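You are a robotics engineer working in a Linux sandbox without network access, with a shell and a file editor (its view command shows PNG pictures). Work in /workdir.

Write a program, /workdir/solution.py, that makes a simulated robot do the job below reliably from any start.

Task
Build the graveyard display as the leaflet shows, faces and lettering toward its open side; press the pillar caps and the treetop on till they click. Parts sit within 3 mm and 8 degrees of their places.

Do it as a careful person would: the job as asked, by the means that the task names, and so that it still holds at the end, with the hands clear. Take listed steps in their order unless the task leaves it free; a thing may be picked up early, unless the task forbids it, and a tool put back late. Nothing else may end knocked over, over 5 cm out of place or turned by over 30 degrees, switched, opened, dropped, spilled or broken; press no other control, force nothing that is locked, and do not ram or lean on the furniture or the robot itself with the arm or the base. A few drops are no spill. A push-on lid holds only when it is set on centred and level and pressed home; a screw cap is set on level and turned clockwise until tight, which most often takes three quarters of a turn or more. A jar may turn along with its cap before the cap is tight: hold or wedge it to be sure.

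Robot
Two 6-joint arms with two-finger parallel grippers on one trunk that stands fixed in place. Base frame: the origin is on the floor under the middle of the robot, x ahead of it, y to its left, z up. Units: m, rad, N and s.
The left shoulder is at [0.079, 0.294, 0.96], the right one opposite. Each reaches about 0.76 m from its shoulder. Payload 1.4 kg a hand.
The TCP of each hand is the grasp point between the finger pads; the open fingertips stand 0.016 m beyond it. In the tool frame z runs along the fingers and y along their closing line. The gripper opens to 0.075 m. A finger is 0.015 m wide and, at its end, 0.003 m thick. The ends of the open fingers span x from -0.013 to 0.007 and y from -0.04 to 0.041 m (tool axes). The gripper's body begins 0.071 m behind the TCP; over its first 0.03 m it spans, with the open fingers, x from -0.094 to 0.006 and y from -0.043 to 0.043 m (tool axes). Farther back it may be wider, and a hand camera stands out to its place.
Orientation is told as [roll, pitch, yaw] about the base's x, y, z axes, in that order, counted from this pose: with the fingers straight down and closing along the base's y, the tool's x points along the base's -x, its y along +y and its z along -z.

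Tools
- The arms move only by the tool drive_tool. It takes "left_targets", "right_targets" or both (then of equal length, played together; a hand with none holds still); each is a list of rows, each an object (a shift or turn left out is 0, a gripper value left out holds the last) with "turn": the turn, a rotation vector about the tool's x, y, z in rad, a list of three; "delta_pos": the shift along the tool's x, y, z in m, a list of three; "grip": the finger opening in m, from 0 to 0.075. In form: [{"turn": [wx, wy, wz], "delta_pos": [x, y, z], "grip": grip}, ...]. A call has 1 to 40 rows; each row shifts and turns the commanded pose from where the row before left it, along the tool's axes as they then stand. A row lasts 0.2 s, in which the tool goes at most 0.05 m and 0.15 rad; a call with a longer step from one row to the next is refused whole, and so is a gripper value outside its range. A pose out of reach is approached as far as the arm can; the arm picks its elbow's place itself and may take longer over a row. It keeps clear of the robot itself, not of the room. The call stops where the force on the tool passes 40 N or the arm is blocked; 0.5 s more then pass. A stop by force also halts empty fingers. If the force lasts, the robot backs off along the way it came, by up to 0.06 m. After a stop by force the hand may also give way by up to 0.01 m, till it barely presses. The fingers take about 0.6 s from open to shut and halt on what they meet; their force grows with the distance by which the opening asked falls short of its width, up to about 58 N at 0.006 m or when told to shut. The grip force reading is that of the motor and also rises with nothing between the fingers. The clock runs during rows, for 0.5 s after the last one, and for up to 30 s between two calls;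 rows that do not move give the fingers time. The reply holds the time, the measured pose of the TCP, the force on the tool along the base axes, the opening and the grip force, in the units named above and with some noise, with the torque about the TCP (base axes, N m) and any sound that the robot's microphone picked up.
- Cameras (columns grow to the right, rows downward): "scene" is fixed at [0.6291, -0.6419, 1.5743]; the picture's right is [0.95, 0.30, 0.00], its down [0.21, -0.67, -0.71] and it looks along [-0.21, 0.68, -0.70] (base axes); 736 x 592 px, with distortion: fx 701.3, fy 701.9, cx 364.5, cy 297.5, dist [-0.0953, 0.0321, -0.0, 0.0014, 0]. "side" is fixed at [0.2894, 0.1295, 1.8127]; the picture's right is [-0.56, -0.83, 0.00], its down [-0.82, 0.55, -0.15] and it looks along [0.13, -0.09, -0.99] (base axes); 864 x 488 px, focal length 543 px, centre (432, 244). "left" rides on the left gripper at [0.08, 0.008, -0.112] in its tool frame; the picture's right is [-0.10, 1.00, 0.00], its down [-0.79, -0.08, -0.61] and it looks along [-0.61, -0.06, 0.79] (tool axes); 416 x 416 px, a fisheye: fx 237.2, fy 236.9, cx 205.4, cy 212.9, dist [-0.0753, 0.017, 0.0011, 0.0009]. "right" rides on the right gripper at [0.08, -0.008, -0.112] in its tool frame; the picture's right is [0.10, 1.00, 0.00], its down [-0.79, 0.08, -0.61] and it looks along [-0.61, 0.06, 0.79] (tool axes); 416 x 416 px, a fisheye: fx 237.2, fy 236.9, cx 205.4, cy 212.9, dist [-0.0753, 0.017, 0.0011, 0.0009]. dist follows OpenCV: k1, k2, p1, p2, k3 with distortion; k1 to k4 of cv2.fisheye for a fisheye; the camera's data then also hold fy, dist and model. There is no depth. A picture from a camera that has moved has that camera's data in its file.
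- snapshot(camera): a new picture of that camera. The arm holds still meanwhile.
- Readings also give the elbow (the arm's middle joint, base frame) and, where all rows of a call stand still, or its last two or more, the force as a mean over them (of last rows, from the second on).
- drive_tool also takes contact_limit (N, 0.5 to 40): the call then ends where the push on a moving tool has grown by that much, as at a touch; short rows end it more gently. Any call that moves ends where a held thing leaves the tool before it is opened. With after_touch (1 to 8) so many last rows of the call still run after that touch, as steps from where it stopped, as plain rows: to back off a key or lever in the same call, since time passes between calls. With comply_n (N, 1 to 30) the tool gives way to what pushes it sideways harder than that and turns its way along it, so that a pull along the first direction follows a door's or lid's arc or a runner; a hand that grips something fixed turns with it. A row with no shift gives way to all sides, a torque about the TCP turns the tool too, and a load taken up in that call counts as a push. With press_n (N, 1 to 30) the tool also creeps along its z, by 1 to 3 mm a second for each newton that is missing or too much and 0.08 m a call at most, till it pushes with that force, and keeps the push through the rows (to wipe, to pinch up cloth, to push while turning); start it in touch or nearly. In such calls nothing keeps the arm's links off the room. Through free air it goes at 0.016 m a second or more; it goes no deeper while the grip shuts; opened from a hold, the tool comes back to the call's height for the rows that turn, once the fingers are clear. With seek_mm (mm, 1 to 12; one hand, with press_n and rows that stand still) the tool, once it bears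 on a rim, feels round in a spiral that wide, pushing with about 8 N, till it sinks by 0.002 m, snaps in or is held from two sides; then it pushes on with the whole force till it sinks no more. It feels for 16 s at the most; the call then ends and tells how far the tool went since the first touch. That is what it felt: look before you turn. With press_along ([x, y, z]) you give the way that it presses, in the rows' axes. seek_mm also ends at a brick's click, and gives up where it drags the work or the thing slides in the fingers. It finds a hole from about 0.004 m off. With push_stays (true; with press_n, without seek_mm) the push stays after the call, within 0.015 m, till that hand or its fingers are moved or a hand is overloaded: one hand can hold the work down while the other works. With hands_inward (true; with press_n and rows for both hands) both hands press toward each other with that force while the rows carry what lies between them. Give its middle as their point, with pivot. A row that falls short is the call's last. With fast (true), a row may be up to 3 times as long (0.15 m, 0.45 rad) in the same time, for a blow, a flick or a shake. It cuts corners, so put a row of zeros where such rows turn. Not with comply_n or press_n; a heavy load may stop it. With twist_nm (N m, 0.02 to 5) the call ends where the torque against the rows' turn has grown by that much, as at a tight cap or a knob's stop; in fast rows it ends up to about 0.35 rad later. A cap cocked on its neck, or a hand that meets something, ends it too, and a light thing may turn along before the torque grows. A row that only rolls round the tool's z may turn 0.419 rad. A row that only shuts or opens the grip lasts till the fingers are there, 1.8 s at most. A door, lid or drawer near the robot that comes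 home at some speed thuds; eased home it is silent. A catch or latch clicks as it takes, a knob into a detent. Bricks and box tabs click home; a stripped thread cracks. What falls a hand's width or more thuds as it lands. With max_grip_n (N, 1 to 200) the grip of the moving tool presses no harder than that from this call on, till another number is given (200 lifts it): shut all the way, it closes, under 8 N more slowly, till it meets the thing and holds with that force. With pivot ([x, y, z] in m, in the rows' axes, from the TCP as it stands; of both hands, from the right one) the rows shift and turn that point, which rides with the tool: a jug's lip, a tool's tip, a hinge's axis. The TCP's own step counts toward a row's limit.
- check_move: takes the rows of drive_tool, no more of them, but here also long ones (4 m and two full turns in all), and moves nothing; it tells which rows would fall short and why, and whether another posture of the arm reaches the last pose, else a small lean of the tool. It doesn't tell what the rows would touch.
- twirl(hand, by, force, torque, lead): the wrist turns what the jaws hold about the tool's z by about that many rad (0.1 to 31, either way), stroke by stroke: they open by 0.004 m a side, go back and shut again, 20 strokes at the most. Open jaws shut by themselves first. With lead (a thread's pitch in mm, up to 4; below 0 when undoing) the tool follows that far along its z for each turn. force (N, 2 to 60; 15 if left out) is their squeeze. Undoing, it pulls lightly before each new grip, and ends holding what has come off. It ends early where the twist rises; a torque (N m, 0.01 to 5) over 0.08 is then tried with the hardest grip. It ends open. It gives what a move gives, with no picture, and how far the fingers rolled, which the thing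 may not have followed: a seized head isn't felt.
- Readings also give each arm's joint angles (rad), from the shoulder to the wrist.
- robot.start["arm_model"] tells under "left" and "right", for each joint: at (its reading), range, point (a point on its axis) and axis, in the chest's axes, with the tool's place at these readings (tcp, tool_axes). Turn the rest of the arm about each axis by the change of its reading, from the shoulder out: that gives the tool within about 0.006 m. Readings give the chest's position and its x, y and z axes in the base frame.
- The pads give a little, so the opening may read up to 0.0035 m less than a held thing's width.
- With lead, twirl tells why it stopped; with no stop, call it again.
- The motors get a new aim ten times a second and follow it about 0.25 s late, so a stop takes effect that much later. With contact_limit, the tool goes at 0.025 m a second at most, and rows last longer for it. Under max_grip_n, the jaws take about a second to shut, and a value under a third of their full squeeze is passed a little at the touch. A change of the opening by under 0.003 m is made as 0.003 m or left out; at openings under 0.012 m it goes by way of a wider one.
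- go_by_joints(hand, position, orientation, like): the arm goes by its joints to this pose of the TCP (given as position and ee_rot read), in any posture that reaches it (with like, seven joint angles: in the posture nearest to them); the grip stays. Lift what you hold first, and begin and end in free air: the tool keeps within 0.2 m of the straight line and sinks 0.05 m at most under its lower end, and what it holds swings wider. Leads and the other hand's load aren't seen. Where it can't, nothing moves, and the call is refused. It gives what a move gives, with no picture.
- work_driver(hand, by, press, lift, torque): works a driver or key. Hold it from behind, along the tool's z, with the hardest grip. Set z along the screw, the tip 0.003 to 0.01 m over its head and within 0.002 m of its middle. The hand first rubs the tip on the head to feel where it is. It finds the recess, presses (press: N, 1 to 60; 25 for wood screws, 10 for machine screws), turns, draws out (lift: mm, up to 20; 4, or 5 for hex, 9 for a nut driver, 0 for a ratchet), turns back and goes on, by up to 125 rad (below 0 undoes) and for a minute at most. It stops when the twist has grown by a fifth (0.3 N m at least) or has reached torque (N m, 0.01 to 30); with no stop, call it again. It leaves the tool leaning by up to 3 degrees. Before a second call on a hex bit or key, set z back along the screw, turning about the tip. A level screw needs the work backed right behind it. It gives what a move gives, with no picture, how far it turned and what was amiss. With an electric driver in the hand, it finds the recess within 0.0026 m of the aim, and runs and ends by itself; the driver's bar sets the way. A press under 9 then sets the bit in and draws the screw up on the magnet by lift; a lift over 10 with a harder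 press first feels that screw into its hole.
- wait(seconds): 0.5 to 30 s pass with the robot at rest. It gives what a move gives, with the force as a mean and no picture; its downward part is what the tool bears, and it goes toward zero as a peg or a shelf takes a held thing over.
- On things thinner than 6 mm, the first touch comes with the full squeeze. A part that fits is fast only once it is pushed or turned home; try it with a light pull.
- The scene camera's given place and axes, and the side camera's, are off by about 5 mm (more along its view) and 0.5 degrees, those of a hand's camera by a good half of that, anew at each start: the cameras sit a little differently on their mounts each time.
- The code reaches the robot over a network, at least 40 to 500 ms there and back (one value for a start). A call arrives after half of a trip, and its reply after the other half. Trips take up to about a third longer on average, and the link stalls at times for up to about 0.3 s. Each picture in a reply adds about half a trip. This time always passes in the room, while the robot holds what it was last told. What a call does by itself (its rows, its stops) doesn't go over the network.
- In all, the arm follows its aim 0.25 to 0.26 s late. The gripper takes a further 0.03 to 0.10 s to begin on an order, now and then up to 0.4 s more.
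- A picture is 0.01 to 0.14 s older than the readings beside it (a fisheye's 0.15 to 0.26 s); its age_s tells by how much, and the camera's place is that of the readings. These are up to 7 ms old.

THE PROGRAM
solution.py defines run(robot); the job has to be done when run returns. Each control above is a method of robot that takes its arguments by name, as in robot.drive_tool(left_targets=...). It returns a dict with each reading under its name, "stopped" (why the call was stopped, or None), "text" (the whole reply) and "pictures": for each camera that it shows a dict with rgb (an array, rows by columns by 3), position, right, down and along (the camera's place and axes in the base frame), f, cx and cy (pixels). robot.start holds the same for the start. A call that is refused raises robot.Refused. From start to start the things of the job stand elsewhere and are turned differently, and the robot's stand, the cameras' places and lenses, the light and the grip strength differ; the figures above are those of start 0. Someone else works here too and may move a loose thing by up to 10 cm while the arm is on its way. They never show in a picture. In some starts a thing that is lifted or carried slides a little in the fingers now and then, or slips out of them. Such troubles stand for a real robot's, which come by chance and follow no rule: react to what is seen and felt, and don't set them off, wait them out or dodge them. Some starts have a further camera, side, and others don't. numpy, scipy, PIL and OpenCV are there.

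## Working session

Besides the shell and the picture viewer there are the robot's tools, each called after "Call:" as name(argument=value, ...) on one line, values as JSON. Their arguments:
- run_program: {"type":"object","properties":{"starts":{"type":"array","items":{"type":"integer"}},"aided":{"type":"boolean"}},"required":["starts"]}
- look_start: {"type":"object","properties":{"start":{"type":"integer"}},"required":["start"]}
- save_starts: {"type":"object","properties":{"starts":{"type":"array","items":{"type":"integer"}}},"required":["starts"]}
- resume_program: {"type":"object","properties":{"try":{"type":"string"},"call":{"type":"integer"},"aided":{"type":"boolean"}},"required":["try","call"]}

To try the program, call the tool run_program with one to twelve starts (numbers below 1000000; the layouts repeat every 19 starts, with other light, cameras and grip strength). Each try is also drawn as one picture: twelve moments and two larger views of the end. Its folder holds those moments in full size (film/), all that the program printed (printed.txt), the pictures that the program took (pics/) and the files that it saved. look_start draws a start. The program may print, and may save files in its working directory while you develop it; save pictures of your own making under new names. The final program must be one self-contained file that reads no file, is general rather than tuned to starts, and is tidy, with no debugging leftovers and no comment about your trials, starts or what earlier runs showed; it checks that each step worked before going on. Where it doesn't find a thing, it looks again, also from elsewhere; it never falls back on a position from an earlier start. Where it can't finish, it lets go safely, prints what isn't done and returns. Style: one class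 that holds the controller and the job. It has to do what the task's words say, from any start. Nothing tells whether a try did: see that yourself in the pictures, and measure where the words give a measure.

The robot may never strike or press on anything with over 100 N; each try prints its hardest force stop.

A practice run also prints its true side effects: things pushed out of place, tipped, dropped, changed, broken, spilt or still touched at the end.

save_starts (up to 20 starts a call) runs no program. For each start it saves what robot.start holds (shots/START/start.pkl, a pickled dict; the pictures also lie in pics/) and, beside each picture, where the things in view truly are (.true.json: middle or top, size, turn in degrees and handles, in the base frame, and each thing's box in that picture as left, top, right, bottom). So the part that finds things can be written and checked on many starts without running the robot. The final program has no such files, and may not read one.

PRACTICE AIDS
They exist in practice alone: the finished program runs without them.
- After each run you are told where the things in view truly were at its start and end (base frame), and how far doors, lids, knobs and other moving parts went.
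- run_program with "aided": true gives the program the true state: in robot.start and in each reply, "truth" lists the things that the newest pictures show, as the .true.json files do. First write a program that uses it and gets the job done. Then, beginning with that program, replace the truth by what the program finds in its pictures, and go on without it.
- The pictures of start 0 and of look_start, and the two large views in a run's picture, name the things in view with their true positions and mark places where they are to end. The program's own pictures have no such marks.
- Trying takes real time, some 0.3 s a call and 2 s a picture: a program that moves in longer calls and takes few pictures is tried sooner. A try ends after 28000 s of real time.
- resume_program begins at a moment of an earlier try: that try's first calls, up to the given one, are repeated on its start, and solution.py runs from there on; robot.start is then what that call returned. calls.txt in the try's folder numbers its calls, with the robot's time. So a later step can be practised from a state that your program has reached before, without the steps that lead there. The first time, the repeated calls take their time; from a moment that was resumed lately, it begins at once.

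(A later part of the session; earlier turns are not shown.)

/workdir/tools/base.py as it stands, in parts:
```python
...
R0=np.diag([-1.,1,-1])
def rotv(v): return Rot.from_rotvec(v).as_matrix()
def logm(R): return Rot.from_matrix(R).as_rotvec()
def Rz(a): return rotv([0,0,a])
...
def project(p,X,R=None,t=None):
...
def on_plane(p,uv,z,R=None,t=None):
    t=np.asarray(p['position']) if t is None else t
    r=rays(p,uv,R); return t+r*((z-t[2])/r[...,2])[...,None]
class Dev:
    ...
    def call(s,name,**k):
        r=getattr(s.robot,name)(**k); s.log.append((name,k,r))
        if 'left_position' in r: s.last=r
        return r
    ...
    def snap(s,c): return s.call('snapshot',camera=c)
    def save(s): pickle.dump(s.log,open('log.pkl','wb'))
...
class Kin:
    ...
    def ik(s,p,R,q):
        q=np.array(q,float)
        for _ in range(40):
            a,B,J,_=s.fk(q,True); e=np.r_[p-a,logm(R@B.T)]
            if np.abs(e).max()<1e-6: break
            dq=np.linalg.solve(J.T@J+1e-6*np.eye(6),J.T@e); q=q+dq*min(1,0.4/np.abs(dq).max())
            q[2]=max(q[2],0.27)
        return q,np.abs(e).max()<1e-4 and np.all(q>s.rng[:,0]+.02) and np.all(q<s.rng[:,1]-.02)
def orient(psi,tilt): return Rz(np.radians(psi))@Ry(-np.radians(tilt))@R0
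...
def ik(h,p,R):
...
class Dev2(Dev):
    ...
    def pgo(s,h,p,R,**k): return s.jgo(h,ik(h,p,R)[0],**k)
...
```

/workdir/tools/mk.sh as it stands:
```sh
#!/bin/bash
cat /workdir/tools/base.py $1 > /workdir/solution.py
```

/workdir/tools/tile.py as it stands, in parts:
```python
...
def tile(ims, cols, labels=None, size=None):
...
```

Call:
run_program(starts=[13,12])

```text
start 13: the program ran to its end; ended at 313 s after 114 calls; force stops 0; side effects: none; picture: runs/008_start13/film.png
truly, at the start (base frame, m): display plinth middle [0.376, 0.064, 0.753], turned -86.0 degrees; stone pillar middle [0.293, 0.188, 0.772], turned -106.0 degrees; stone pillar middle [0.313, 0.292, 0.772], turned 161.0 degrees; stone pillar middle [0.544, 0.345, 0.772], turned -51.0 degrees; stone pillar middle [0.59, 0.304, 0.772], turned 29.0 degrees; fence panel middle [0.485, 0.255, 0.766], turned -90.0 degrees; fence panel middle [0.447, 0.255, 0.766], turned -90.0 degrees; fence panel middle [0.409, 0.255, 0.766], turned -90.0 degrees; headstone middle [0.375, -0.125, 0.767], turned 29.0 degrees; stone cross middle [0.45, -0.141, 0.773], turned -90.0 degrees; tree trunk middle [0.45, -0.195, 0.78], turned -90.0 degrees; moss mound middle [0.235, 0.027, 0.753], turned -140.0 degrees; orange model pumpkin middle [0.294, -0.089, 0.755], turned -107.0 degrees; yellow model pumpkin middle [0.509, -0.147, 0.752], turned 106.0 degrees; model ghost middle [0.363, -0.236, 0.76], turned -176.0 degrees; tiny doll middle [0.354, -0.168, 0.762], turned -3.0 degrees
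truly, at the end (base frame, m): display plinth middle [0.376, 0.064, 0.753], turned -86.0 degrees; stone pillar middle [0.293, 0.188, 0.772], turned -106.0 degrees; stone pillar middle [0.313, 0.292, 0.772], turned 161.0 degrees; stone pillar middle [0.544, 0.345, 0.772], turned -51.0 degrees; stone pillar middle [0.59, 0.304, 0.772], turned 29.0 degrees; fence panel middle [0.485, 0.255, 0.766], turned -90.0 degrees; fence panel middle [0.447, 0.255, 0.766], turned -90.0 degrees; fence panel middle [0.409, 0.255, 0.766], turned -90.0 degrees; headstone middle [0.375, -0.125, 0.767], turned 29.0 degrees; stone cross middle [0.45, -0.141, 0.773], turned -90.0 degrees; tree trunk middle [0.45, -0.195, 0.78], turned -90.0 degrees; moss mound middle [0.235, 0.027, 0.753], turned -140.0 degrees; orange model pumpkin middle [0.294, -0.089, 0.755], turned -107.0 degrees; yellow model pumpkin middle [0.509, -0.147, 0.752], turned 106.0 degrees; model ghost middle [0.363, -0.236, 0.76], turned -176.0 degrees; tiny doll middle [0.354, -0.168, 0.762], turned -3.0 degrees
1row 1 mean [ -7.  -19.7  13.1 -12.2  -9.2  -9.7] sd [2.7 4.5 4.7 4.3 1.2 4.8] pos [0.9 1.6 4.6] [0.5 1.4 1. ]
2row 1 mean [ -4.8 -20.2  16.3 -15.1  -8.9  -8.1] sd [2.1 3.3 4.3 4.9 2.2 2.3] pos [0.4 0.8 4. ] [0.4 0.8 0.4]
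4row 1 mean [ -5.2 -16.9  13.8 -11.3 -11.6  -9.7] sd [1.  3.6 3.7 3.1 2.5 2.3] pos [0.  0.7 3.2] [0.7 0.6 0.9]
8row 1 mean [ -5.3 -14.8  10.2 -10.6 -10.   -8.3] sd [1.8 3.9 4.4 3.  3.1 1.3] pos [0.8 0.7 3.4] [0.6 0.4 0.5]
16row 1 mean [ -4.8 -15.2  14.1 -13.  -14.5  -4.6] sd [1.3 3.2 3.8 3.  1.5 1.1] pos [-0.1 -0.2  2.5] [0.4 0.3 0.6]
ease 1 mean [ -2.5 -15.2  11.6  -9.4 -11.7  -4.5] sd [2.  3.7 4.2 3.5 3.9 1.6] pos [-0.4 -0.6  3.1] [0.2 0.4 0.5]
dither 1 mean [ 2.5 -0.3  5.  -3.   0.   3.6] sd [0.7 2.1 3.6 2.  1.7 1.7] pos [-1.1 -0.9 -1.2] [0.6 0.6 0.7]
dither2 1 mean [ 4.2 -2.6  7.8 -4.   1.3  5. ] sd [1.8 2.3 1.9 0.9 2.7 2. ] pos [-1.7 -1.2 -1. ] [0.4 0.8 0.5]
1row -1 mean [ 8.6 17.1  0.2  6.5 10.8 12.1] sd [1.8 2.  2.9 1.4 2.7 1.8] pos [-3.4 -1.2 -6.9] [0.6 0.8 0.7]
2row -1 mean [ 7.3 15.7 -2.3  7.8 11.9 12.9] sd [1.5 3.3 3.9 2.2 1.9 1.8] pos [-2.6 -0.7 -5.7] [0.4 0.4 0.7]
4row -1 mean [ 7.1 16.6 -5.2 10.8 13.1 12.4] sd [1.3 2.  1.8 1.6 1.8 2. ] pos [-2.5 -0.4 -5.4] [0.5 0.5 0.5]
8row -1 mean [ 6.9 17.3 -4.5  9.   9.5 11.7] sd [1.4 3.2 5.8 6.2 2.8 3.2] pos [-2.5 -1.  -5.8] [0.2 0.4 0.4]
16row -1 mean [11.3 10.6  7.   4.2 14.5 17.7] sd [2.4 3.1 3.8 2.6 3.8 2.9] pos [-4.6 -1.5 -6.1] [0.5 0.6 0.4]
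ease -1 mean [11.8  6.6 11.5  3.3 12.2 17.7] sd [1.6 2.4 2.7 2.9 3.1 2.3] pos [-5.6 -1.8 -5.7] [0.4 0.2 0.4]
dither -1 mean [  7.3 -13.2  24.3  -9.    1.5   9.8] sd [1.4 3.1 2.8 2.7 2.8 2.9] pos [-5.  -1.5 -1.1] [0.6 0.7 0.7]
dither2 -1 mean [  7.5 -13.5  27.9 -10.5   2.4  10.4] sd [1.1 1.3 2.3 2.8 1.9 1.9] pos [-5.6 -1.2 -1.9] [0.4 0.4 0.8]

start 12: the program ran to its end; ended at 313 s after 114 calls; force stops 0; side effects: none; picture: runs/008_start12/film.png
truly, at the start (base frame, m): display plinth middle [0.452, 0.124, 0.753], turned -89.0 degrees; stone pillar middle [0.404, 0.416, 0.772], turned 75.0 degrees; stone pillar middle [0.309, 0.263, 0.772], turned -4.0 degrees; stone pillar middle [0.606, 0.354, 0.772], turned -170.0 degrees; stone pillar middle [0.35, 0.243, 0.772], turned 163.0 degrees; fence panel middle [0.535, 0.305, 0.766], turned -90.0 degrees; fence panel middle [0.497, 0.305, 0.766], turned -90.0 degrees; fence panel middle [0.459, 0.305, 0.766], turned -90.0 degrees; headstone middle [0.521, -0.247, 0.767], turned 119.0 degrees; stone cross middle [0.5, -0.091, 0.773], turned -90.0 degrees; tree trunk middle [0.5, -0.145, 0.78], turned -90.0 degrees; moss mound middle [0.573, 0.123, 0.753], turned -12.0 degrees; orange model pumpkin middle [0.377, -0.045, 0.755], turned 12.0 degrees; yellow model pumpkin middle [0.571, 0.043, 0.752], turned -152.0 degrees; model ghost middle [0.304, -0.001, 0.76], turned -12.0 degrees; tiny doll middle [0.314, 0.182, 0.762], turned -76.0 degrees
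truly, at the end (base frame, m): display plinth middle [0.452, 0.124, 0.753], turned -89.0 degrees; stone pillar middle [0.404, 0.416, 0.772], turned 75.0 degrees; stone pillar middle [0.309, 0.263, 0.772], turned -4.0 degrees; stone pillar middle [0.606, 0.354, 0.772], turned -170.0 degrees; stone pillar middle [0.35, 0.243, 0.772], turned 163.0 degrees; fence panel middle [0.535, 0.305, 0.766], turned -90.0 degrees; fence panel middle [0.497, 0.305, 0.766], turned -90.0 degrees; fence panel middle [0.459, 0.305, 0.766], turned -90.0 degrees; headstone middle [0.521, -0.247, 0.767], turned 119.0 degrees; stone cross middle [0.5, -0.091, 0.773], turned -90.0 degrees; tree trunk middle [0.5, -0.145, 0.78], turned -90.0 degrees; moss mound middle [0.573, 0.123, 0.753], turned -12.0 degrees; orange model pumpkin middle [0.377, -0.045, 0.755], turned 12.0 degrees; yellow model pumpkin middle [0.571, 0.043, 0.752], turned -152.0 degrees; model ghost middle [0.304, -0.001, 0.76], turned -12.0 degrees; tiny doll middle [0.314, 0.182, 0.762], turned -76.0 degrees
1row 1 mean [ -4.1 -17.   12.   -7.9  -7.2  -6.2] sd [2.1 1.3 4.4 4.1 2.6 3.2] pos [-0.2  0.9  3.7] [0.6 0.4 0.9]
2row 1 mean [ -3.3 -15.9  13.3 -11.8  -6.3  -6.3] sd [1.4 2.3 4.6 3.9 2.8 1. ] pos [0.1 0.6 3. ] [0.4 0.3 0.6]
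4row 1 mean [ -5.1 -13.9  12.8  -9.2 -11.3  -8. ] sd [1.1 1.7 2.6 2.3 2.5 1.8] pos [-0.4  0.8  2.3] [0.5 0.3 0.4]
8row 1 mean [ -4.5 -12.    9.5  -7.7  -8.1  -6. ] sd [1.4 3.2 4.3 4.3 3.1 2.1] pos [0.1 0.8 2.4] [0.3 0.4 0.3]
16row 1 mean [ -4.9 -14.1  12.2  -9.  -13.4  -5.2] sd [1.  2.6 3.9 3.4 2.  1.3] pos [-0.5  0.2  2.5] [0.4 0.3 0.3]
ease 1 mean [ -2.2 -14.9  15.4 -12.   -9.   -3.1] sd [2.  1.3 2.1 2.1 4.3 2.7] pos [-0.8 -0.2  2. ] [0.3 0.3 0.1]
dither 1 mean [ 2.9 -0.9  5.7 -0.9  0.8  4.8] sd [1.3 1.3 2.1 1.4 1.4 1.7] pos [-1.8 -0.7 -1.2] [0.5 0.8 0.5]
dither2 1 mean [ 3.6 -2.2  5.4 -0.5  1.9  4.7] sd [1.8 1.5 2.6 3.4 3.  2.5] pos [-1.7 -0.8 -0.6] [0.4 0.5 0.8]
1row -1 mean [ 8.9 21.2 -8.6  7.8  9.7 11.8] sd [1.3 1.8 3.6 1.8 2.8 1.3] pos [-1.6 -2.2 -6.3] [0.6 0.6 0.6]
2row -1 mean [ 8.1 17.2 -4.9  7.9 11.  10.2] sd [1.2 3.8 5.2 4.8 2.4 1.7] pos [-2.2 -1.3 -5.6] [0.3 0.2 0.9]
4row -1 mean [ 8.  16.  -7.6 10.6  9.5 10.5] sd [1.8 3.7 4.8 3.1 2.4 0.9] pos [-2.1 -1.6 -4.5] [0.5 0.3 0.4]
8row -1 mean [ 8.5 18.  -7.1  9.5 10.3 12. ] sd [1.6 3.8 3.8 2.1 2.4 2.4] pos [-2.1 -1.7 -5.4] [0.4 0.6 0.8]
16row -1 mean [10.8  8.6  5.6  4.6  9.1 14.4] sd [1.9 4.8 6.9 4.1 2.6 2.4] pos [-4.3 -2.2 -4.9] [1.1 0.2 0.4]
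ease -1 mean [14.6  8.   9.7  4.1 13.6 19.4] sd [1.3 2.7 2.9 2.5 3.1 2.2] pos [-5.7 -2.8 -5.8] [0.3 0.2 0.8]
dither -1 mean [  8.  -11.   22.8  -7.1   1.2   8.6] sd [1.1 2.5 1.9 2.6 1.7 1.9] pos [-5.2 -1.7 -1.6] [0.6 0.5 0.7]
dither2 -1 mean [  8.6 -13.5  22.1  -5.3   1.4  10.2] sd [2.1 1.6 3.2 1.4 2.2 1.6] pos [-5.4 -2.  -0.5] [0.9 0.5 0.9]
```

```bash
cd /workdir
python3 - <<'EOF'
import sys; sys.path.insert(0,'tools')
from base import *
d=pickle.load(open('shots/0/start.pkl','rb'))
P=d['pictures']
print(on_plane(P['scene'],np.array([(367,340),(456,243),(417,229),(370,462)]),0.748))
print(on_plane(P['side'],np.array([(432,262),(246,264),(286,302),(298,341),(492,175)]),0.748))
EOF
cat >> tools/base.py <<'EOF'
def cam_pos(h,p,R): return p+R@[.08,.008 if h=='left' else -.008,-.112]
def views(d,h,c,z,vs,back=0.0,up=0.9):
    a=np.degrees(np.arctan2(c[1]-(.3 if h=='left' else -.3),c[0]-.06)); first=True
    for ps,t in vs:
        R=orient(a+ps,t); dirn=np.array([np.cos(np.radians(a+ps)),np.sin(np.radians(a+ps)),0])
        p=np.r_[c,z]-dirn*back
        if ik(h,p,R)[1]<0.04 or cam_pos(h,p,R)[0]<0.2: print('skip',c,ps,t); continue
        if first:
            d.pgo(h,np.r_[d.cmd[h][0][:2],max(up,d.cmd[h][0][2])],d.cmd[h][1]) if ik(h,np.r_[d.cmd[h][0][:2],max(up,d.cmd[h][0][2])],d.cmd[h][1])[1]>0.02 else d.pgo(h,np.r_[d.cmd[h][0][:2],0.86],d.cmd[h][1])
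            d.pgo(h,np.r_[p[:2],up if ik(h,np.r_[p[:2],up],R)[1]>0.03 else z+0.03],R); first=False
        n=max(1,int(np.linalg.norm(logm(d.cmd[h][1].T@R))/0.4)); p0,Ra=d.cmd[h]
        for i in range(1,n+1): d.pgo(h,p0+(p-p0)*i/n,Ra@rotv(logm(Ra.T@R)*i/n))
        d.snap(h); print(len(d.log)-1,h,c,ps,t)
EOF
```

```text
[[ 0.41015231  0.0705975   0.748     ]
 [ 0.49490501  0.34676372  0.748     ]
 [ 0.41675254  0.36466538  0.748     ]
 [ 0.48032929 -0.14191065  0.748     ]]
[[ 0.3972979   0.05681401  0.748     ]
 [ 0.59896498  0.36320943  0.748     ]
 [ 0.49129613  0.33692459  0.748     ]
 [ 0.41449589  0.35701783  0.748     ]
 [ 0.47644893 -0.14292209  0.748     ]]
```

```bash
cd /workdir; cat > tmp/e1.py <<'EOF'
def run(robot):
    d=Dev2(robot)
    try:
        d.pgo('right',[0.28,-0.42,0.98],R0)
        views(d,'left',[0.402,0.063],0.80,[(-105,0),(-70,15),(-35,25),(0,0),(0,35),(35,25),(70,15),(105,0)],back=0.005)
        views(d,'left',[0.492,0.34],0.785,[(0,10),(0,35),(60,15)],back=0.0)
        views(d,'left',[0.559,0.255],0.81,[(0,20),(0,45),(50,25),(-50,25)],back=0.02)
        views(d,'left',[0.54,0.08],0.80,[(0,20),(30,25),(-30,30),(0,38)],back=0.0)
        d.pgo('left',[0.45,0.1,0.93],orient(-30,20))
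        d.pgo('left',[0.42,0.05,0.93],orient(-90,0))
        d.pgo('right',[0.42,-0.12,0.93],orient(90,15)); d.snap('right'); d.snap('left')
        d.pgo('left',[0.42,0.02,0.93],orient(0,0)); d.snap('right');  d.snap('left')
        d.pgo('left',[0.38,0.02,0.93],orient(-45,0)); d.snap('right')
        d.pgo('left',[0.38,0.06,0.93],orient(45,0)); d.snap('right'); d.snap('scene'); d.snap('side')
        d.pgo('left',[0.28,0.42,0.98],R0)
        views(d,'right',[0.388,-0.084],0.80,[(-100,0),(-60,15),(-20,25),(20,25),(60,15),(100,0)],back=0.0)
        views(d,'right',[0.402,0.063],0.80,[(0,15),(-50,25),(40,25)],back=0.005)
        views(d,'right',[0.6,-0.168],0.835,[(0,30),(0,50),(40,35),(-40,35)],back=0.01)
        views(d,'right',[0.53,0.04],0.80,[(0,30),(20,35),(-20,38)],back=0.0)
    finally: d.save()
EOF
tools/mk.sh tmp/e1.py
```

```text
(no output)
```

Call:
run_program(starts=[0], aided=true)

```text
start 0: the program crashed; ended at 74 s after 61 calls; force stops 0; side effects: none; picture: runs/009_start0/film.png
truly, at the start (base frame, m): display plinth middle [0.567, 0.063, 0.753], turned -90.0 degrees; stone pillar middle [0.355, 0.227, 0.772], turned 8.0 degrees; stone pillar middle [0.445, 0.305, 0.772], turned 159.0 degrees; stone pillar middle [0.509, 0.186, 0.772], turned 110.0 degrees; stone pillar middle [0.401, 0.273, 0.772], turned 6.0 degrees; fence panel middle [0.635, 0.255, 0.766], turned -90.0 degrees; fence panel middle [0.597, 0.255, 0.766], turned -90.0 degrees; fence panel middle [0.559, 0.255, 0.766], turned -90.0 degrees; headstone middle [0.524, -0.148, 0.767], turned -7.0 degrees; stone cross middle [0.6, -0.141, 0.773], turned -90.0 degrees; tree trunk middle [0.6, -0.195, 0.78], turned -90.0 degrees; moss mound middle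 [0.517, -0.09, 0.753], turned -38.0 degrees; orange model pumpkin middle [0.456, -0.201, 0.755], turned -29.0 degrees; yellow model pumpkin middle [0.404, 0.213, 0.752], turned -120.0 degrees; model ghost middle [0.388, -0.084, 0.76], turned -57.0 degrees; tiny doll middle [0.715, -0.146, 0.762], turned -45.0 degrees
truly, at the end (base frame, m): display plinth middle [0.567, 0.063, 0.753], turned -90.0 degrees; stone pillar middle [0.355, 0.227, 0.772], turned 8.0 degrees; stone pillar middle [0.445, 0.305, 0.772], turned 159.0 degrees; stone pillar middle [0.509, 0.186, 0.772], turned 110.0 degrees; stone pillar middle [0.401, 0.273, 0.772], turned 6.0 degrees; fence panel middle [0.635, 0.255, 0.766], turned -90.0 degrees; fence panel middle [0.597, 0.255, 0.766], turned -90.0 degrees; fence panel middle [0.556, 0.255, 0.766], turned -90.0 degrees; headstone middle [0.524, -0.148, 0.767], turned -7.0 degrees; stone cross middle [0.6, -0.141, 0.773], turned -90.0 degrees; tree trunk middle [0.6, -0.195, 0.78], turned -90.0 degrees; moss mound middle [0.517, -0.09, 0.753], turned -38.0 degrees; orange model pumpkin middle [0.456, -0.201, 0.755], turned -29.0 degrees; yellow model pumpkin middle [0.404, 0.213, 0.752], turned -120.0 degrees; model ghost middle [0.388, -0.084, 0.76], turned -57.0 degrees; tiny doll middle [0.715, -0.146, 0.762], turned -45.0 degrees
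5 left [0.402, 0.063] -105 0
7 left [0.402, 0.063] -70 15
9 left [0.402, 0.063] -35 25
11 left [0.402, 0.063] 0 0
13 left [0.402, 0.063] 0 35
15 left [0.402, 0.063] 35 25
17 left [0.402, 0.063] 70 15
19 left [0.402, 0.063] 105 0
23 left [0.492, 0.34] 0 10
25 left [0.492, 0.34] 0 35
28 left [0.492, 0.34] 60 15
32 left [0.559, 0.255] 0 20
34 left [0.559, 0.255] 0 45
37 left [0.559, 0.255] 50 25
42 left [0.559, 0.255] -50 25
46 left [0.54, 0.08] 0 20
48 left [0.54, 0.08] 30 25
51 left [0.54, 0.08] -30 30
53 left [0.54, 0.08] 0 38
56 ['right hand out of reach, approached as far as the arm can: row 14 (row 14: the arm would meet the other arm; short by 0.012 m and 0.052 rad)']
60 ['left hand out of reach, approached as far as the arm can: row 6 (row 6: joint 4 at its end (1 is at the shoulder); short by 0.003 m and 0.052 rad)']
Traceback (most recent call last):
  File "solution.py", line 174, in run
    d.pgo('left',[0.42,0.02,0.93],orient(0,0)); d.snap('right');  d.snap('left')
    ~~~~~^^^^^^^^^^^^^^^^^^^^^^^^^^^^^^^^^^^^^
  File "solution.py", line 142, in pgo
    def pgo(s,h,p,R,**k): return s.jgo(h,ik(h,p,R)[0],**k)
                                 ~~~~~^^^^^^^^^^^^^^^^^^^^
  File "solution.py", line 137, in jgo
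    if 'out of reach' in r['text'] or r['stopped']: s.sync(h)
                                                    ~~~~~~^^^
  File "solution.py", line 141, in sync
    r=s.call('go_by_joints',hand=h,position=p.tolist(),orientation=to_rpy(R).tolist()); s.cmd[h]=(p,R)
  File "solution.py", line 51, in call
    r=getattr(s.robot,name)(**k); s.log.append((name,k,r))
Refused: it found no way there; nothing moved
```

```bash
cd /workdir; cat > tmp/e1.py <<'EOF'
def run(robot):
    d=Dev2(robot)
    try:
        d.pgo('left',[0.28,0.42,0.98],R0)
        views(d,'right',[0.388,-0.084],0.80,[(-100,0),(-60,15),(-20,25),(20,25),(60,15),(100,0)],back=0.0,up=0.87)
        views(d,'right',[0.402,0.063],0.80,[(0,15),(-50,25),(40,25)],back=0.005,up=0.87)
        views(d,'right',[0.6,-0.168],0.835,[(0,30),(0,50),(40,35),(-40,35)],back=0.01)
        views(d,'right',[0.53,0.04],0.80,[(0,30),(20,35),(-20,38)],back=0.0)
        d.pgo('right',[0.5,0.0,0.9],orient(30,35))
        d.pgo('right',[0.38,-0.06,0.92],orient(90,45))
        for ps,y in [(-90,0.06),(-45,0.07),(0,0.07),(45,0.13)]:
            d.pgo('left',[0.38,y,0.89],orient(ps,0)); d.snap('right')
        d.pgo('left',[0.38,0.07,0.89],orient(0,0)); 
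        d.call('drive_tool',left_targets=[{'grip':0.02}]); d.snap('right'); d.snap('left')
        d.call('drive_tool',left_targets=[{'grip':0.0}]); d.snap('right'); d.snap('left')
        d.snap('scene'); d.snap('side')
    finally: d.save()
EOF
tools/mk.sh tmp/e1.py
```

```text
(no output)
```

Call:
run_program(starts=[0], aided=true)

```text
start 0: the program ran to its end; ended at 77 s after 66 calls; force stops 0; side effects: none; picture: runs/010_start0/film.png
truly, at the start (base frame, m): display plinth middle [0.567, 0.063, 0.753], turned -90.0 degrees; stone pillar middle [0.355, 0.227, 0.772], turned 8.0 degrees; stone pillar middle [0.445, 0.305, 0.772], turned 159.0 degrees; stone pillar middle [0.509, 0.186, 0.772], turned 110.0 degrees; stone pillar middle [0.401, 0.273, 0.772], turned 6.0 degrees; fence panel middle [0.635, 0.255, 0.766], turned -90.0 degrees; fence panel middle [0.597, 0.255, 0.766], turned -90.0 degrees; fence panel middle [0.559, 0.255, 0.766], turned -90.0 degrees; headstone middle [0.524, -0.148, 0.767], turned -7.0 degrees; stone cross middle [0.6, -0.141, 0.773], turned -90.0 degrees; tree trunk middle [0.6, -0.195, 0.78], turned -90.0 degrees; moss mound middle [0.517, -0.09, 0.753], turned -38.0 degrees; orange model pumpkin middle [0.456, -0.201, 0.755], turned -29.0 degrees; yellow model pumpkin middle [0.404, 0.213, 0.752], turned -120.0 degrees; model ghost middle [0.388, -0.084, 0.76], turned -57.0 degrees; tiny doll middle [0.715, -0.146, 0.762], turned -45.0 degrees
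truly, at the end (base frame, m): display plinth middle [0.567, 0.063, 0.753], turned -90.0 degrees; stone pillar middle [0.355, 0.227, 0.772], turned 8.0 degrees; stone pillar middle [0.445, 0.305, 0.772], turned 159.0 degrees; stone pillar middle [0.509, 0.186, 0.772], turned 110.0 degrees; stone pillar middle [0.401, 0.273, 0.772], turned 6.0 degrees; fence panel middle [0.635, 0.255, 0.766], turned -90.0 degrees; fence panel middle [0.597, 0.255, 0.766], turned -90.0 degrees; fence panel middle [0.559, 0.255, 0.766], turned -90.0 degrees; headstone middle [0.524, -0.148, 0.767], turned -7.0 degrees; stone cross middle [0.6, -0.141, 0.773], turned -90.0 degrees; tree trunk middle [0.6, -0.195, 0.78], turned -90.0 degrees; moss mound middle [0.517, -0.09, 0.753], turned -38.0 degrees; orange model pumpkin middle [0.456, -0.201, 0.755], turned -29.0 degrees; yellow model pumpkin middle [0.404, 0.213, 0.752], turned -120.0 degrees; model ghost middle [0.388, -0.084, 0.76], turned -57.0 degrees; tiny doll middle [0.715, -0.146, 0.762], turned -45.0 degrees
5 right [0.388, -0.084] -100 0
7 right [0.388, -0.084] -60 15
9 right [0.388, -0.084] -20 25
11 right [0.388, -0.084] 20 25
13 right [0.388, -0.084] 60 15
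15 right [0.388, -0.084] 100 0
19 right [0.402, 0.063] 0 15
22 right [0.402, 0.063] -50 25
26 right [0.402, 0.063] 40 25
30 right [0.6, -0.168] 0 30
32 right [0.6, -0.168] 0 50
34 right [0.6, -0.168] 40 35
38 right [0.6, -0.168] -40 35
42 right [0.53, 0.04] 0 30
44 right [0.53, 0.04] 20 35
46 right [0.53, 0.04] -20 38
49 ['left hand out of reach, approached as far as the arm can: row 14 (row 14: the arm would meet the other arm; short by 0.007 m and 0.017 rad)']
```

```bash
cd /workdir; cat > tmp/v.py <<'EOF'
import sys; sys.path.insert(0,'tools')
from base import *; from tile import tile
A=pickle.load(open('runs/009_start0/log.pkl','rb')); B=pickle.load(open('runs/010_start0/log.pkl','rb'))
def pic(L,i): return list(L[i][2]['pictures'].values())[0]
def crop(L,i,X,r,s):
    p=pic(L,i); u,v=project(p,np.array(X))
    c=cv2.getRectSubPix(np.ascontiguousarray(p['rgb']),(2*r,2*r),(float(u),float(v)))[::-1,::-1,::-1]
    c=(255*(c/255.)**0.7).astype(np.uint8)
    return cv2.resize(c,(s,s),interpolation=cv2.INTER_CUBIC)
ims=[crop(A,i,[.402,.063,.752],55,330) for i in (5,7,9,11,13,15,17,19)]+[crop(B,i,[.402,.063,.752],55,330) for i in (19,22)]
ims+=[crop(B,i,[.388,-.084,.76],55,330) for i in (7,9,11,13,15)]
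ims+=[crop(A,i,[.492,.34,.75],40,330) for i in (23,25)]+[crop(B,i,[.6,-.168,.785],80,330) for i in (30,32,34)]
cv2.imwrite('tmp/a.png',tile(ims,5))
I=[i for i in range(47,len(B)) if B[i][0]=='snapshot']
cv2.imwrite('tmp/b.png',tile([pic(A,i)['rgb'][::-1,::-1,::-1] for i in (32,34,37)]+[pic(B,i)['rgb'][::-1,::-1,::-1] for i in I[:8] if i!=I[6]],5,[32,34,37]+[i for i in I[:8] if i!=I[6]]))
EOF
python3 tmp/v.py
```

```text
(no output)
```

View /workdir/tmp/a.png

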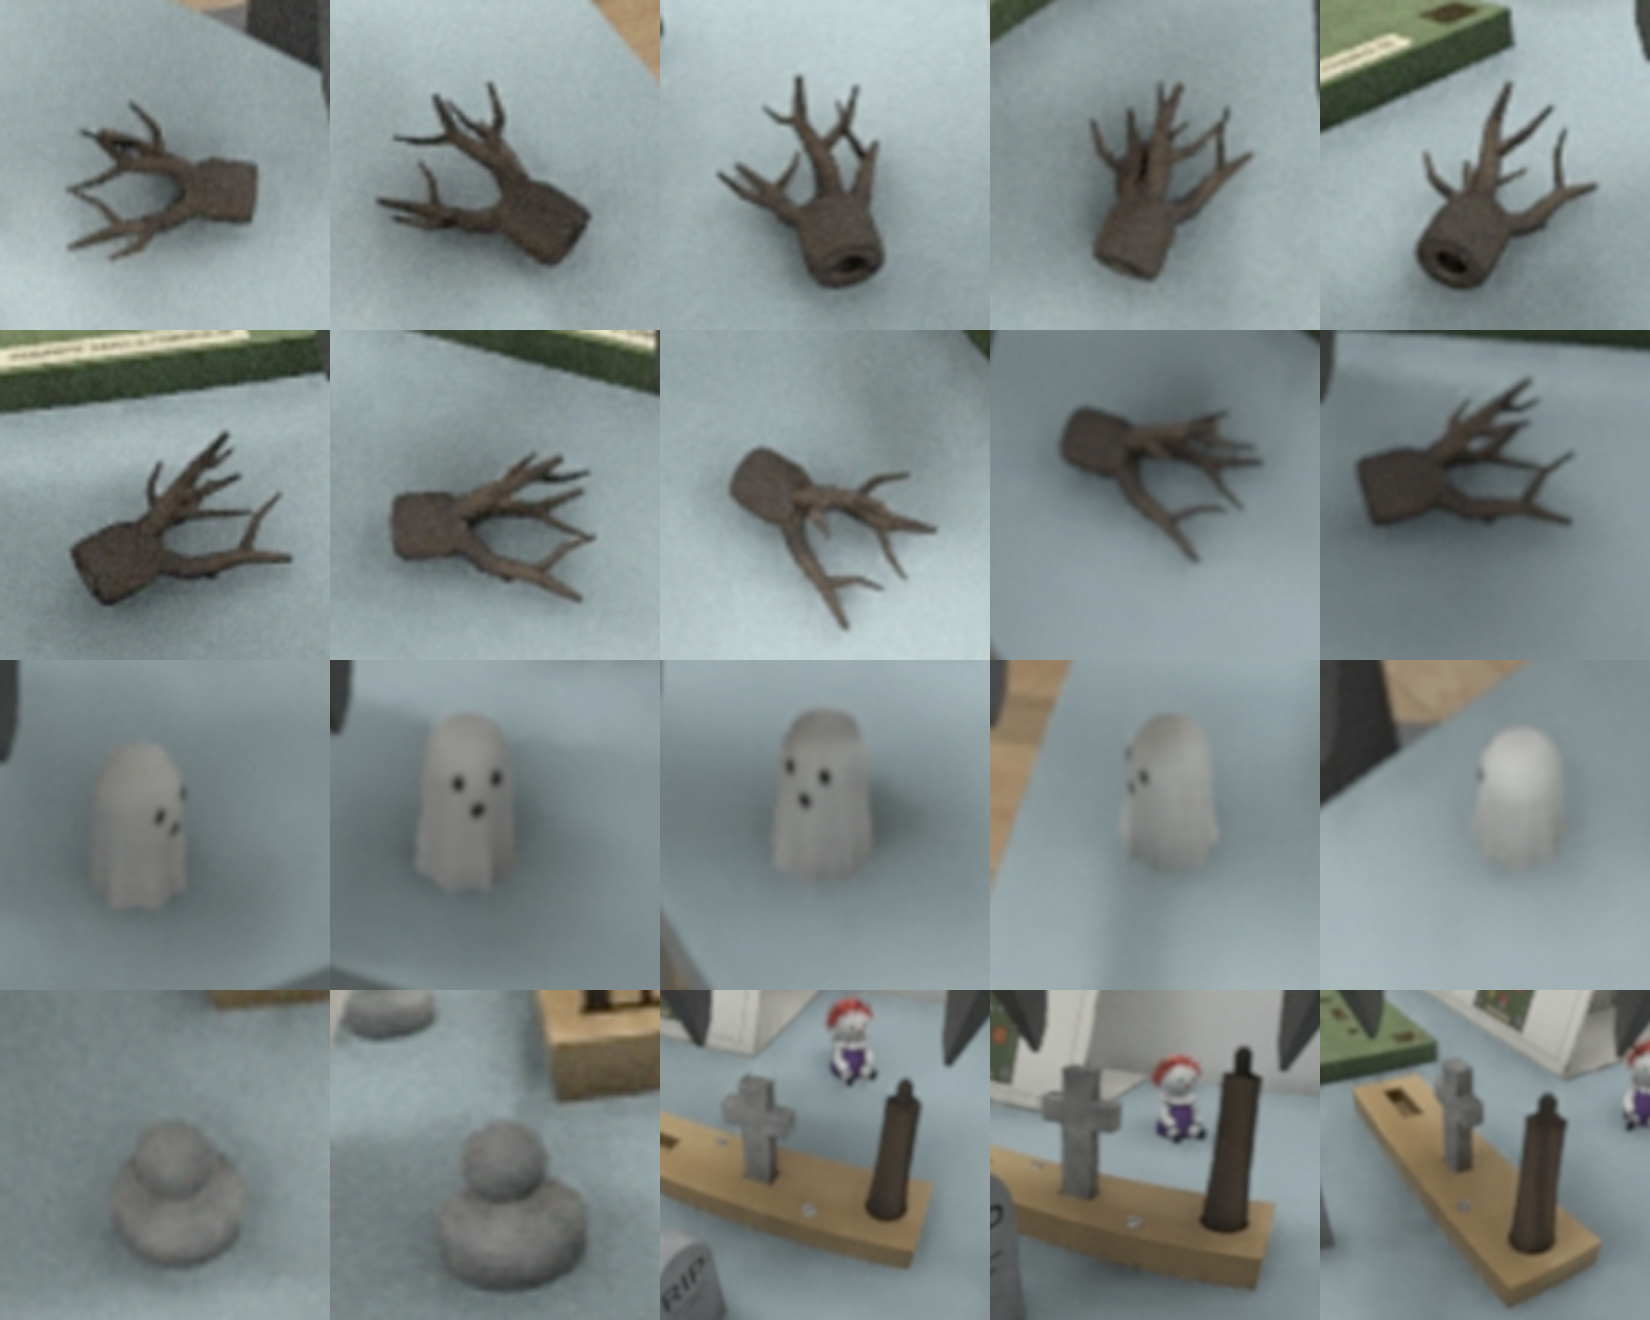

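View /workdir/tmp/b.png

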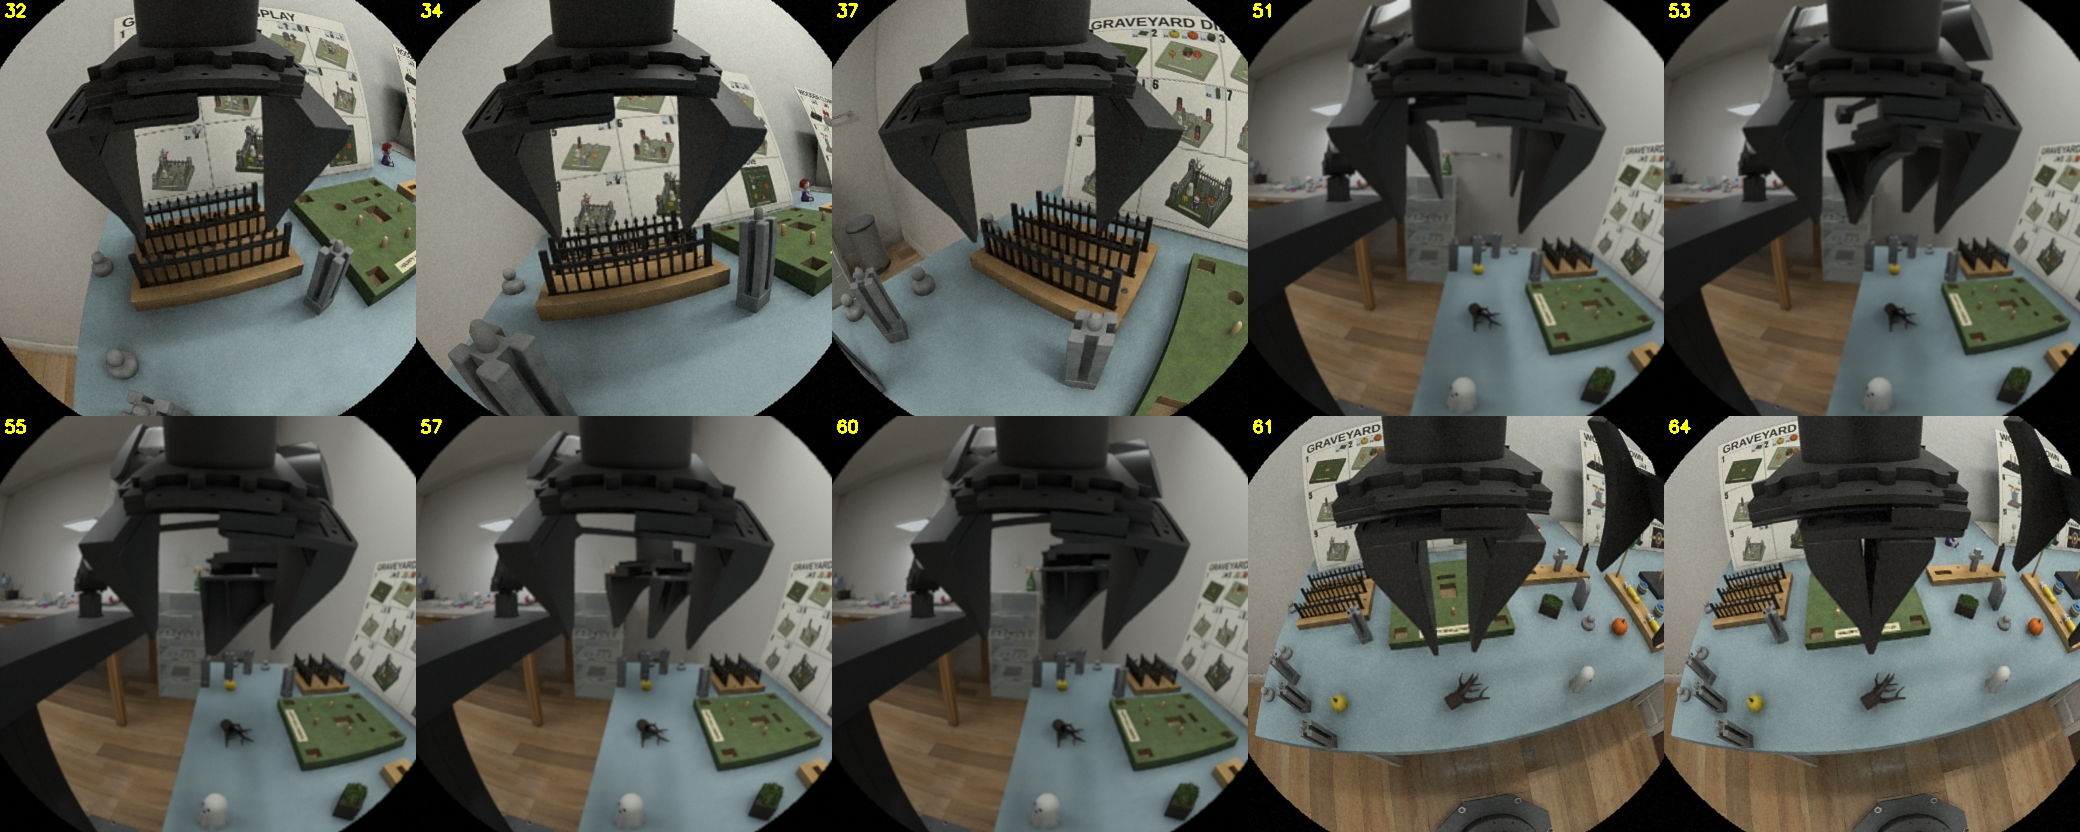

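```bash
cd /workdir
cat > tmp/rect.py <<'EOF'
import sys; sys.path.insert(0,'tools')
from base import *; from tile import tile
from scipy.optimize import least_squares
np.set_printoptions(precision=2,suppress=True,linewidth=150)
L=pickle.load(open('runs/006_start13/log.pkl','rb'))
def pic(L,i): return list(L[i][2]['pictures'].values())[0]
# hand-picked top corners in the upright tile (FL, FR, BR, BL)
C={5:[(181,366),(326,220),(197,122),(70,213)],11:[(1477-1248,365),(1478-1248,173),None,(1277-1248,323)],9:[(1000-832,226),(1167-832,373),None,None]}
W=np.array([(-84,-84),(84,-84),(84,84),(-84,84)])*1e-3
out=[]
for i in (5,11):
    p=pic(L,i); T=Rz(np.radians(-86)); c=np.array([.435 if i==5 else .445,.056,.754])
    k=[j for j in range(4) if C[i][j]]; uv=415-np.array([C[i][j] for j in k],float); X=np.c_[W[k],np.zeros(len(k))]
    f=lambda x: np.r_[(project(p,X@(rotv(x[3:])@T).T+c+x[:3])-uv).ravel(),x[3:]*2,x[:3]*10]
    x=least_squares(f,np.zeros(6)).x; print(x[:3]*1e3,np.degrees(x[3:]),f(x))
    g=np.stack(np.meshgrid(np.arange(-95,95,.2),np.arange(95,-95,-.2)),-1)*1e-3
    m=project(p,np.concatenate([g,0*g[...,:1]],-1)@(rotv(x[3:])@T).T+c+x[:3]).astype(np.float32)
    im=cv2.remap(np.ascontiguousarray(p['rgb'][...,::-1]),m[...,0],m[...,1],cv2.INTER_CUBIC)
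    im=(255*(im/255.)**0.7).astype(np.uint8)
    for v in range(-80,81,20):
        cv2.line(im,(int((v+95)*5),0),(int((v+95)*5),949),(255,255,0),1); cv2.line(im,(0,int((95-v)*5)),(949,int((95-v)*5)),(255,255,0),1)
    out.append(im)
cv2.imwrite('tmp/a.png',tile(out,2))
EOF
python3 tmp/rect.py
```

```text
[-15.15   1.31   1.99] [-0.9   0.51  3.16] [ 0.11 -0.13  0.62  0.44 -1.09  0.15  0.39 -0.49 -0.03  0.02  0.11 -0.15  0.01  0.02]
[-7.27  1.45 -0.84] [-5.13 -4.43  2.97] [-0.01 -0.01  0.02 -0.   -0.01  0.02 -0.18 -0.15  0.1  -0.07  0.01 -0.01]
```

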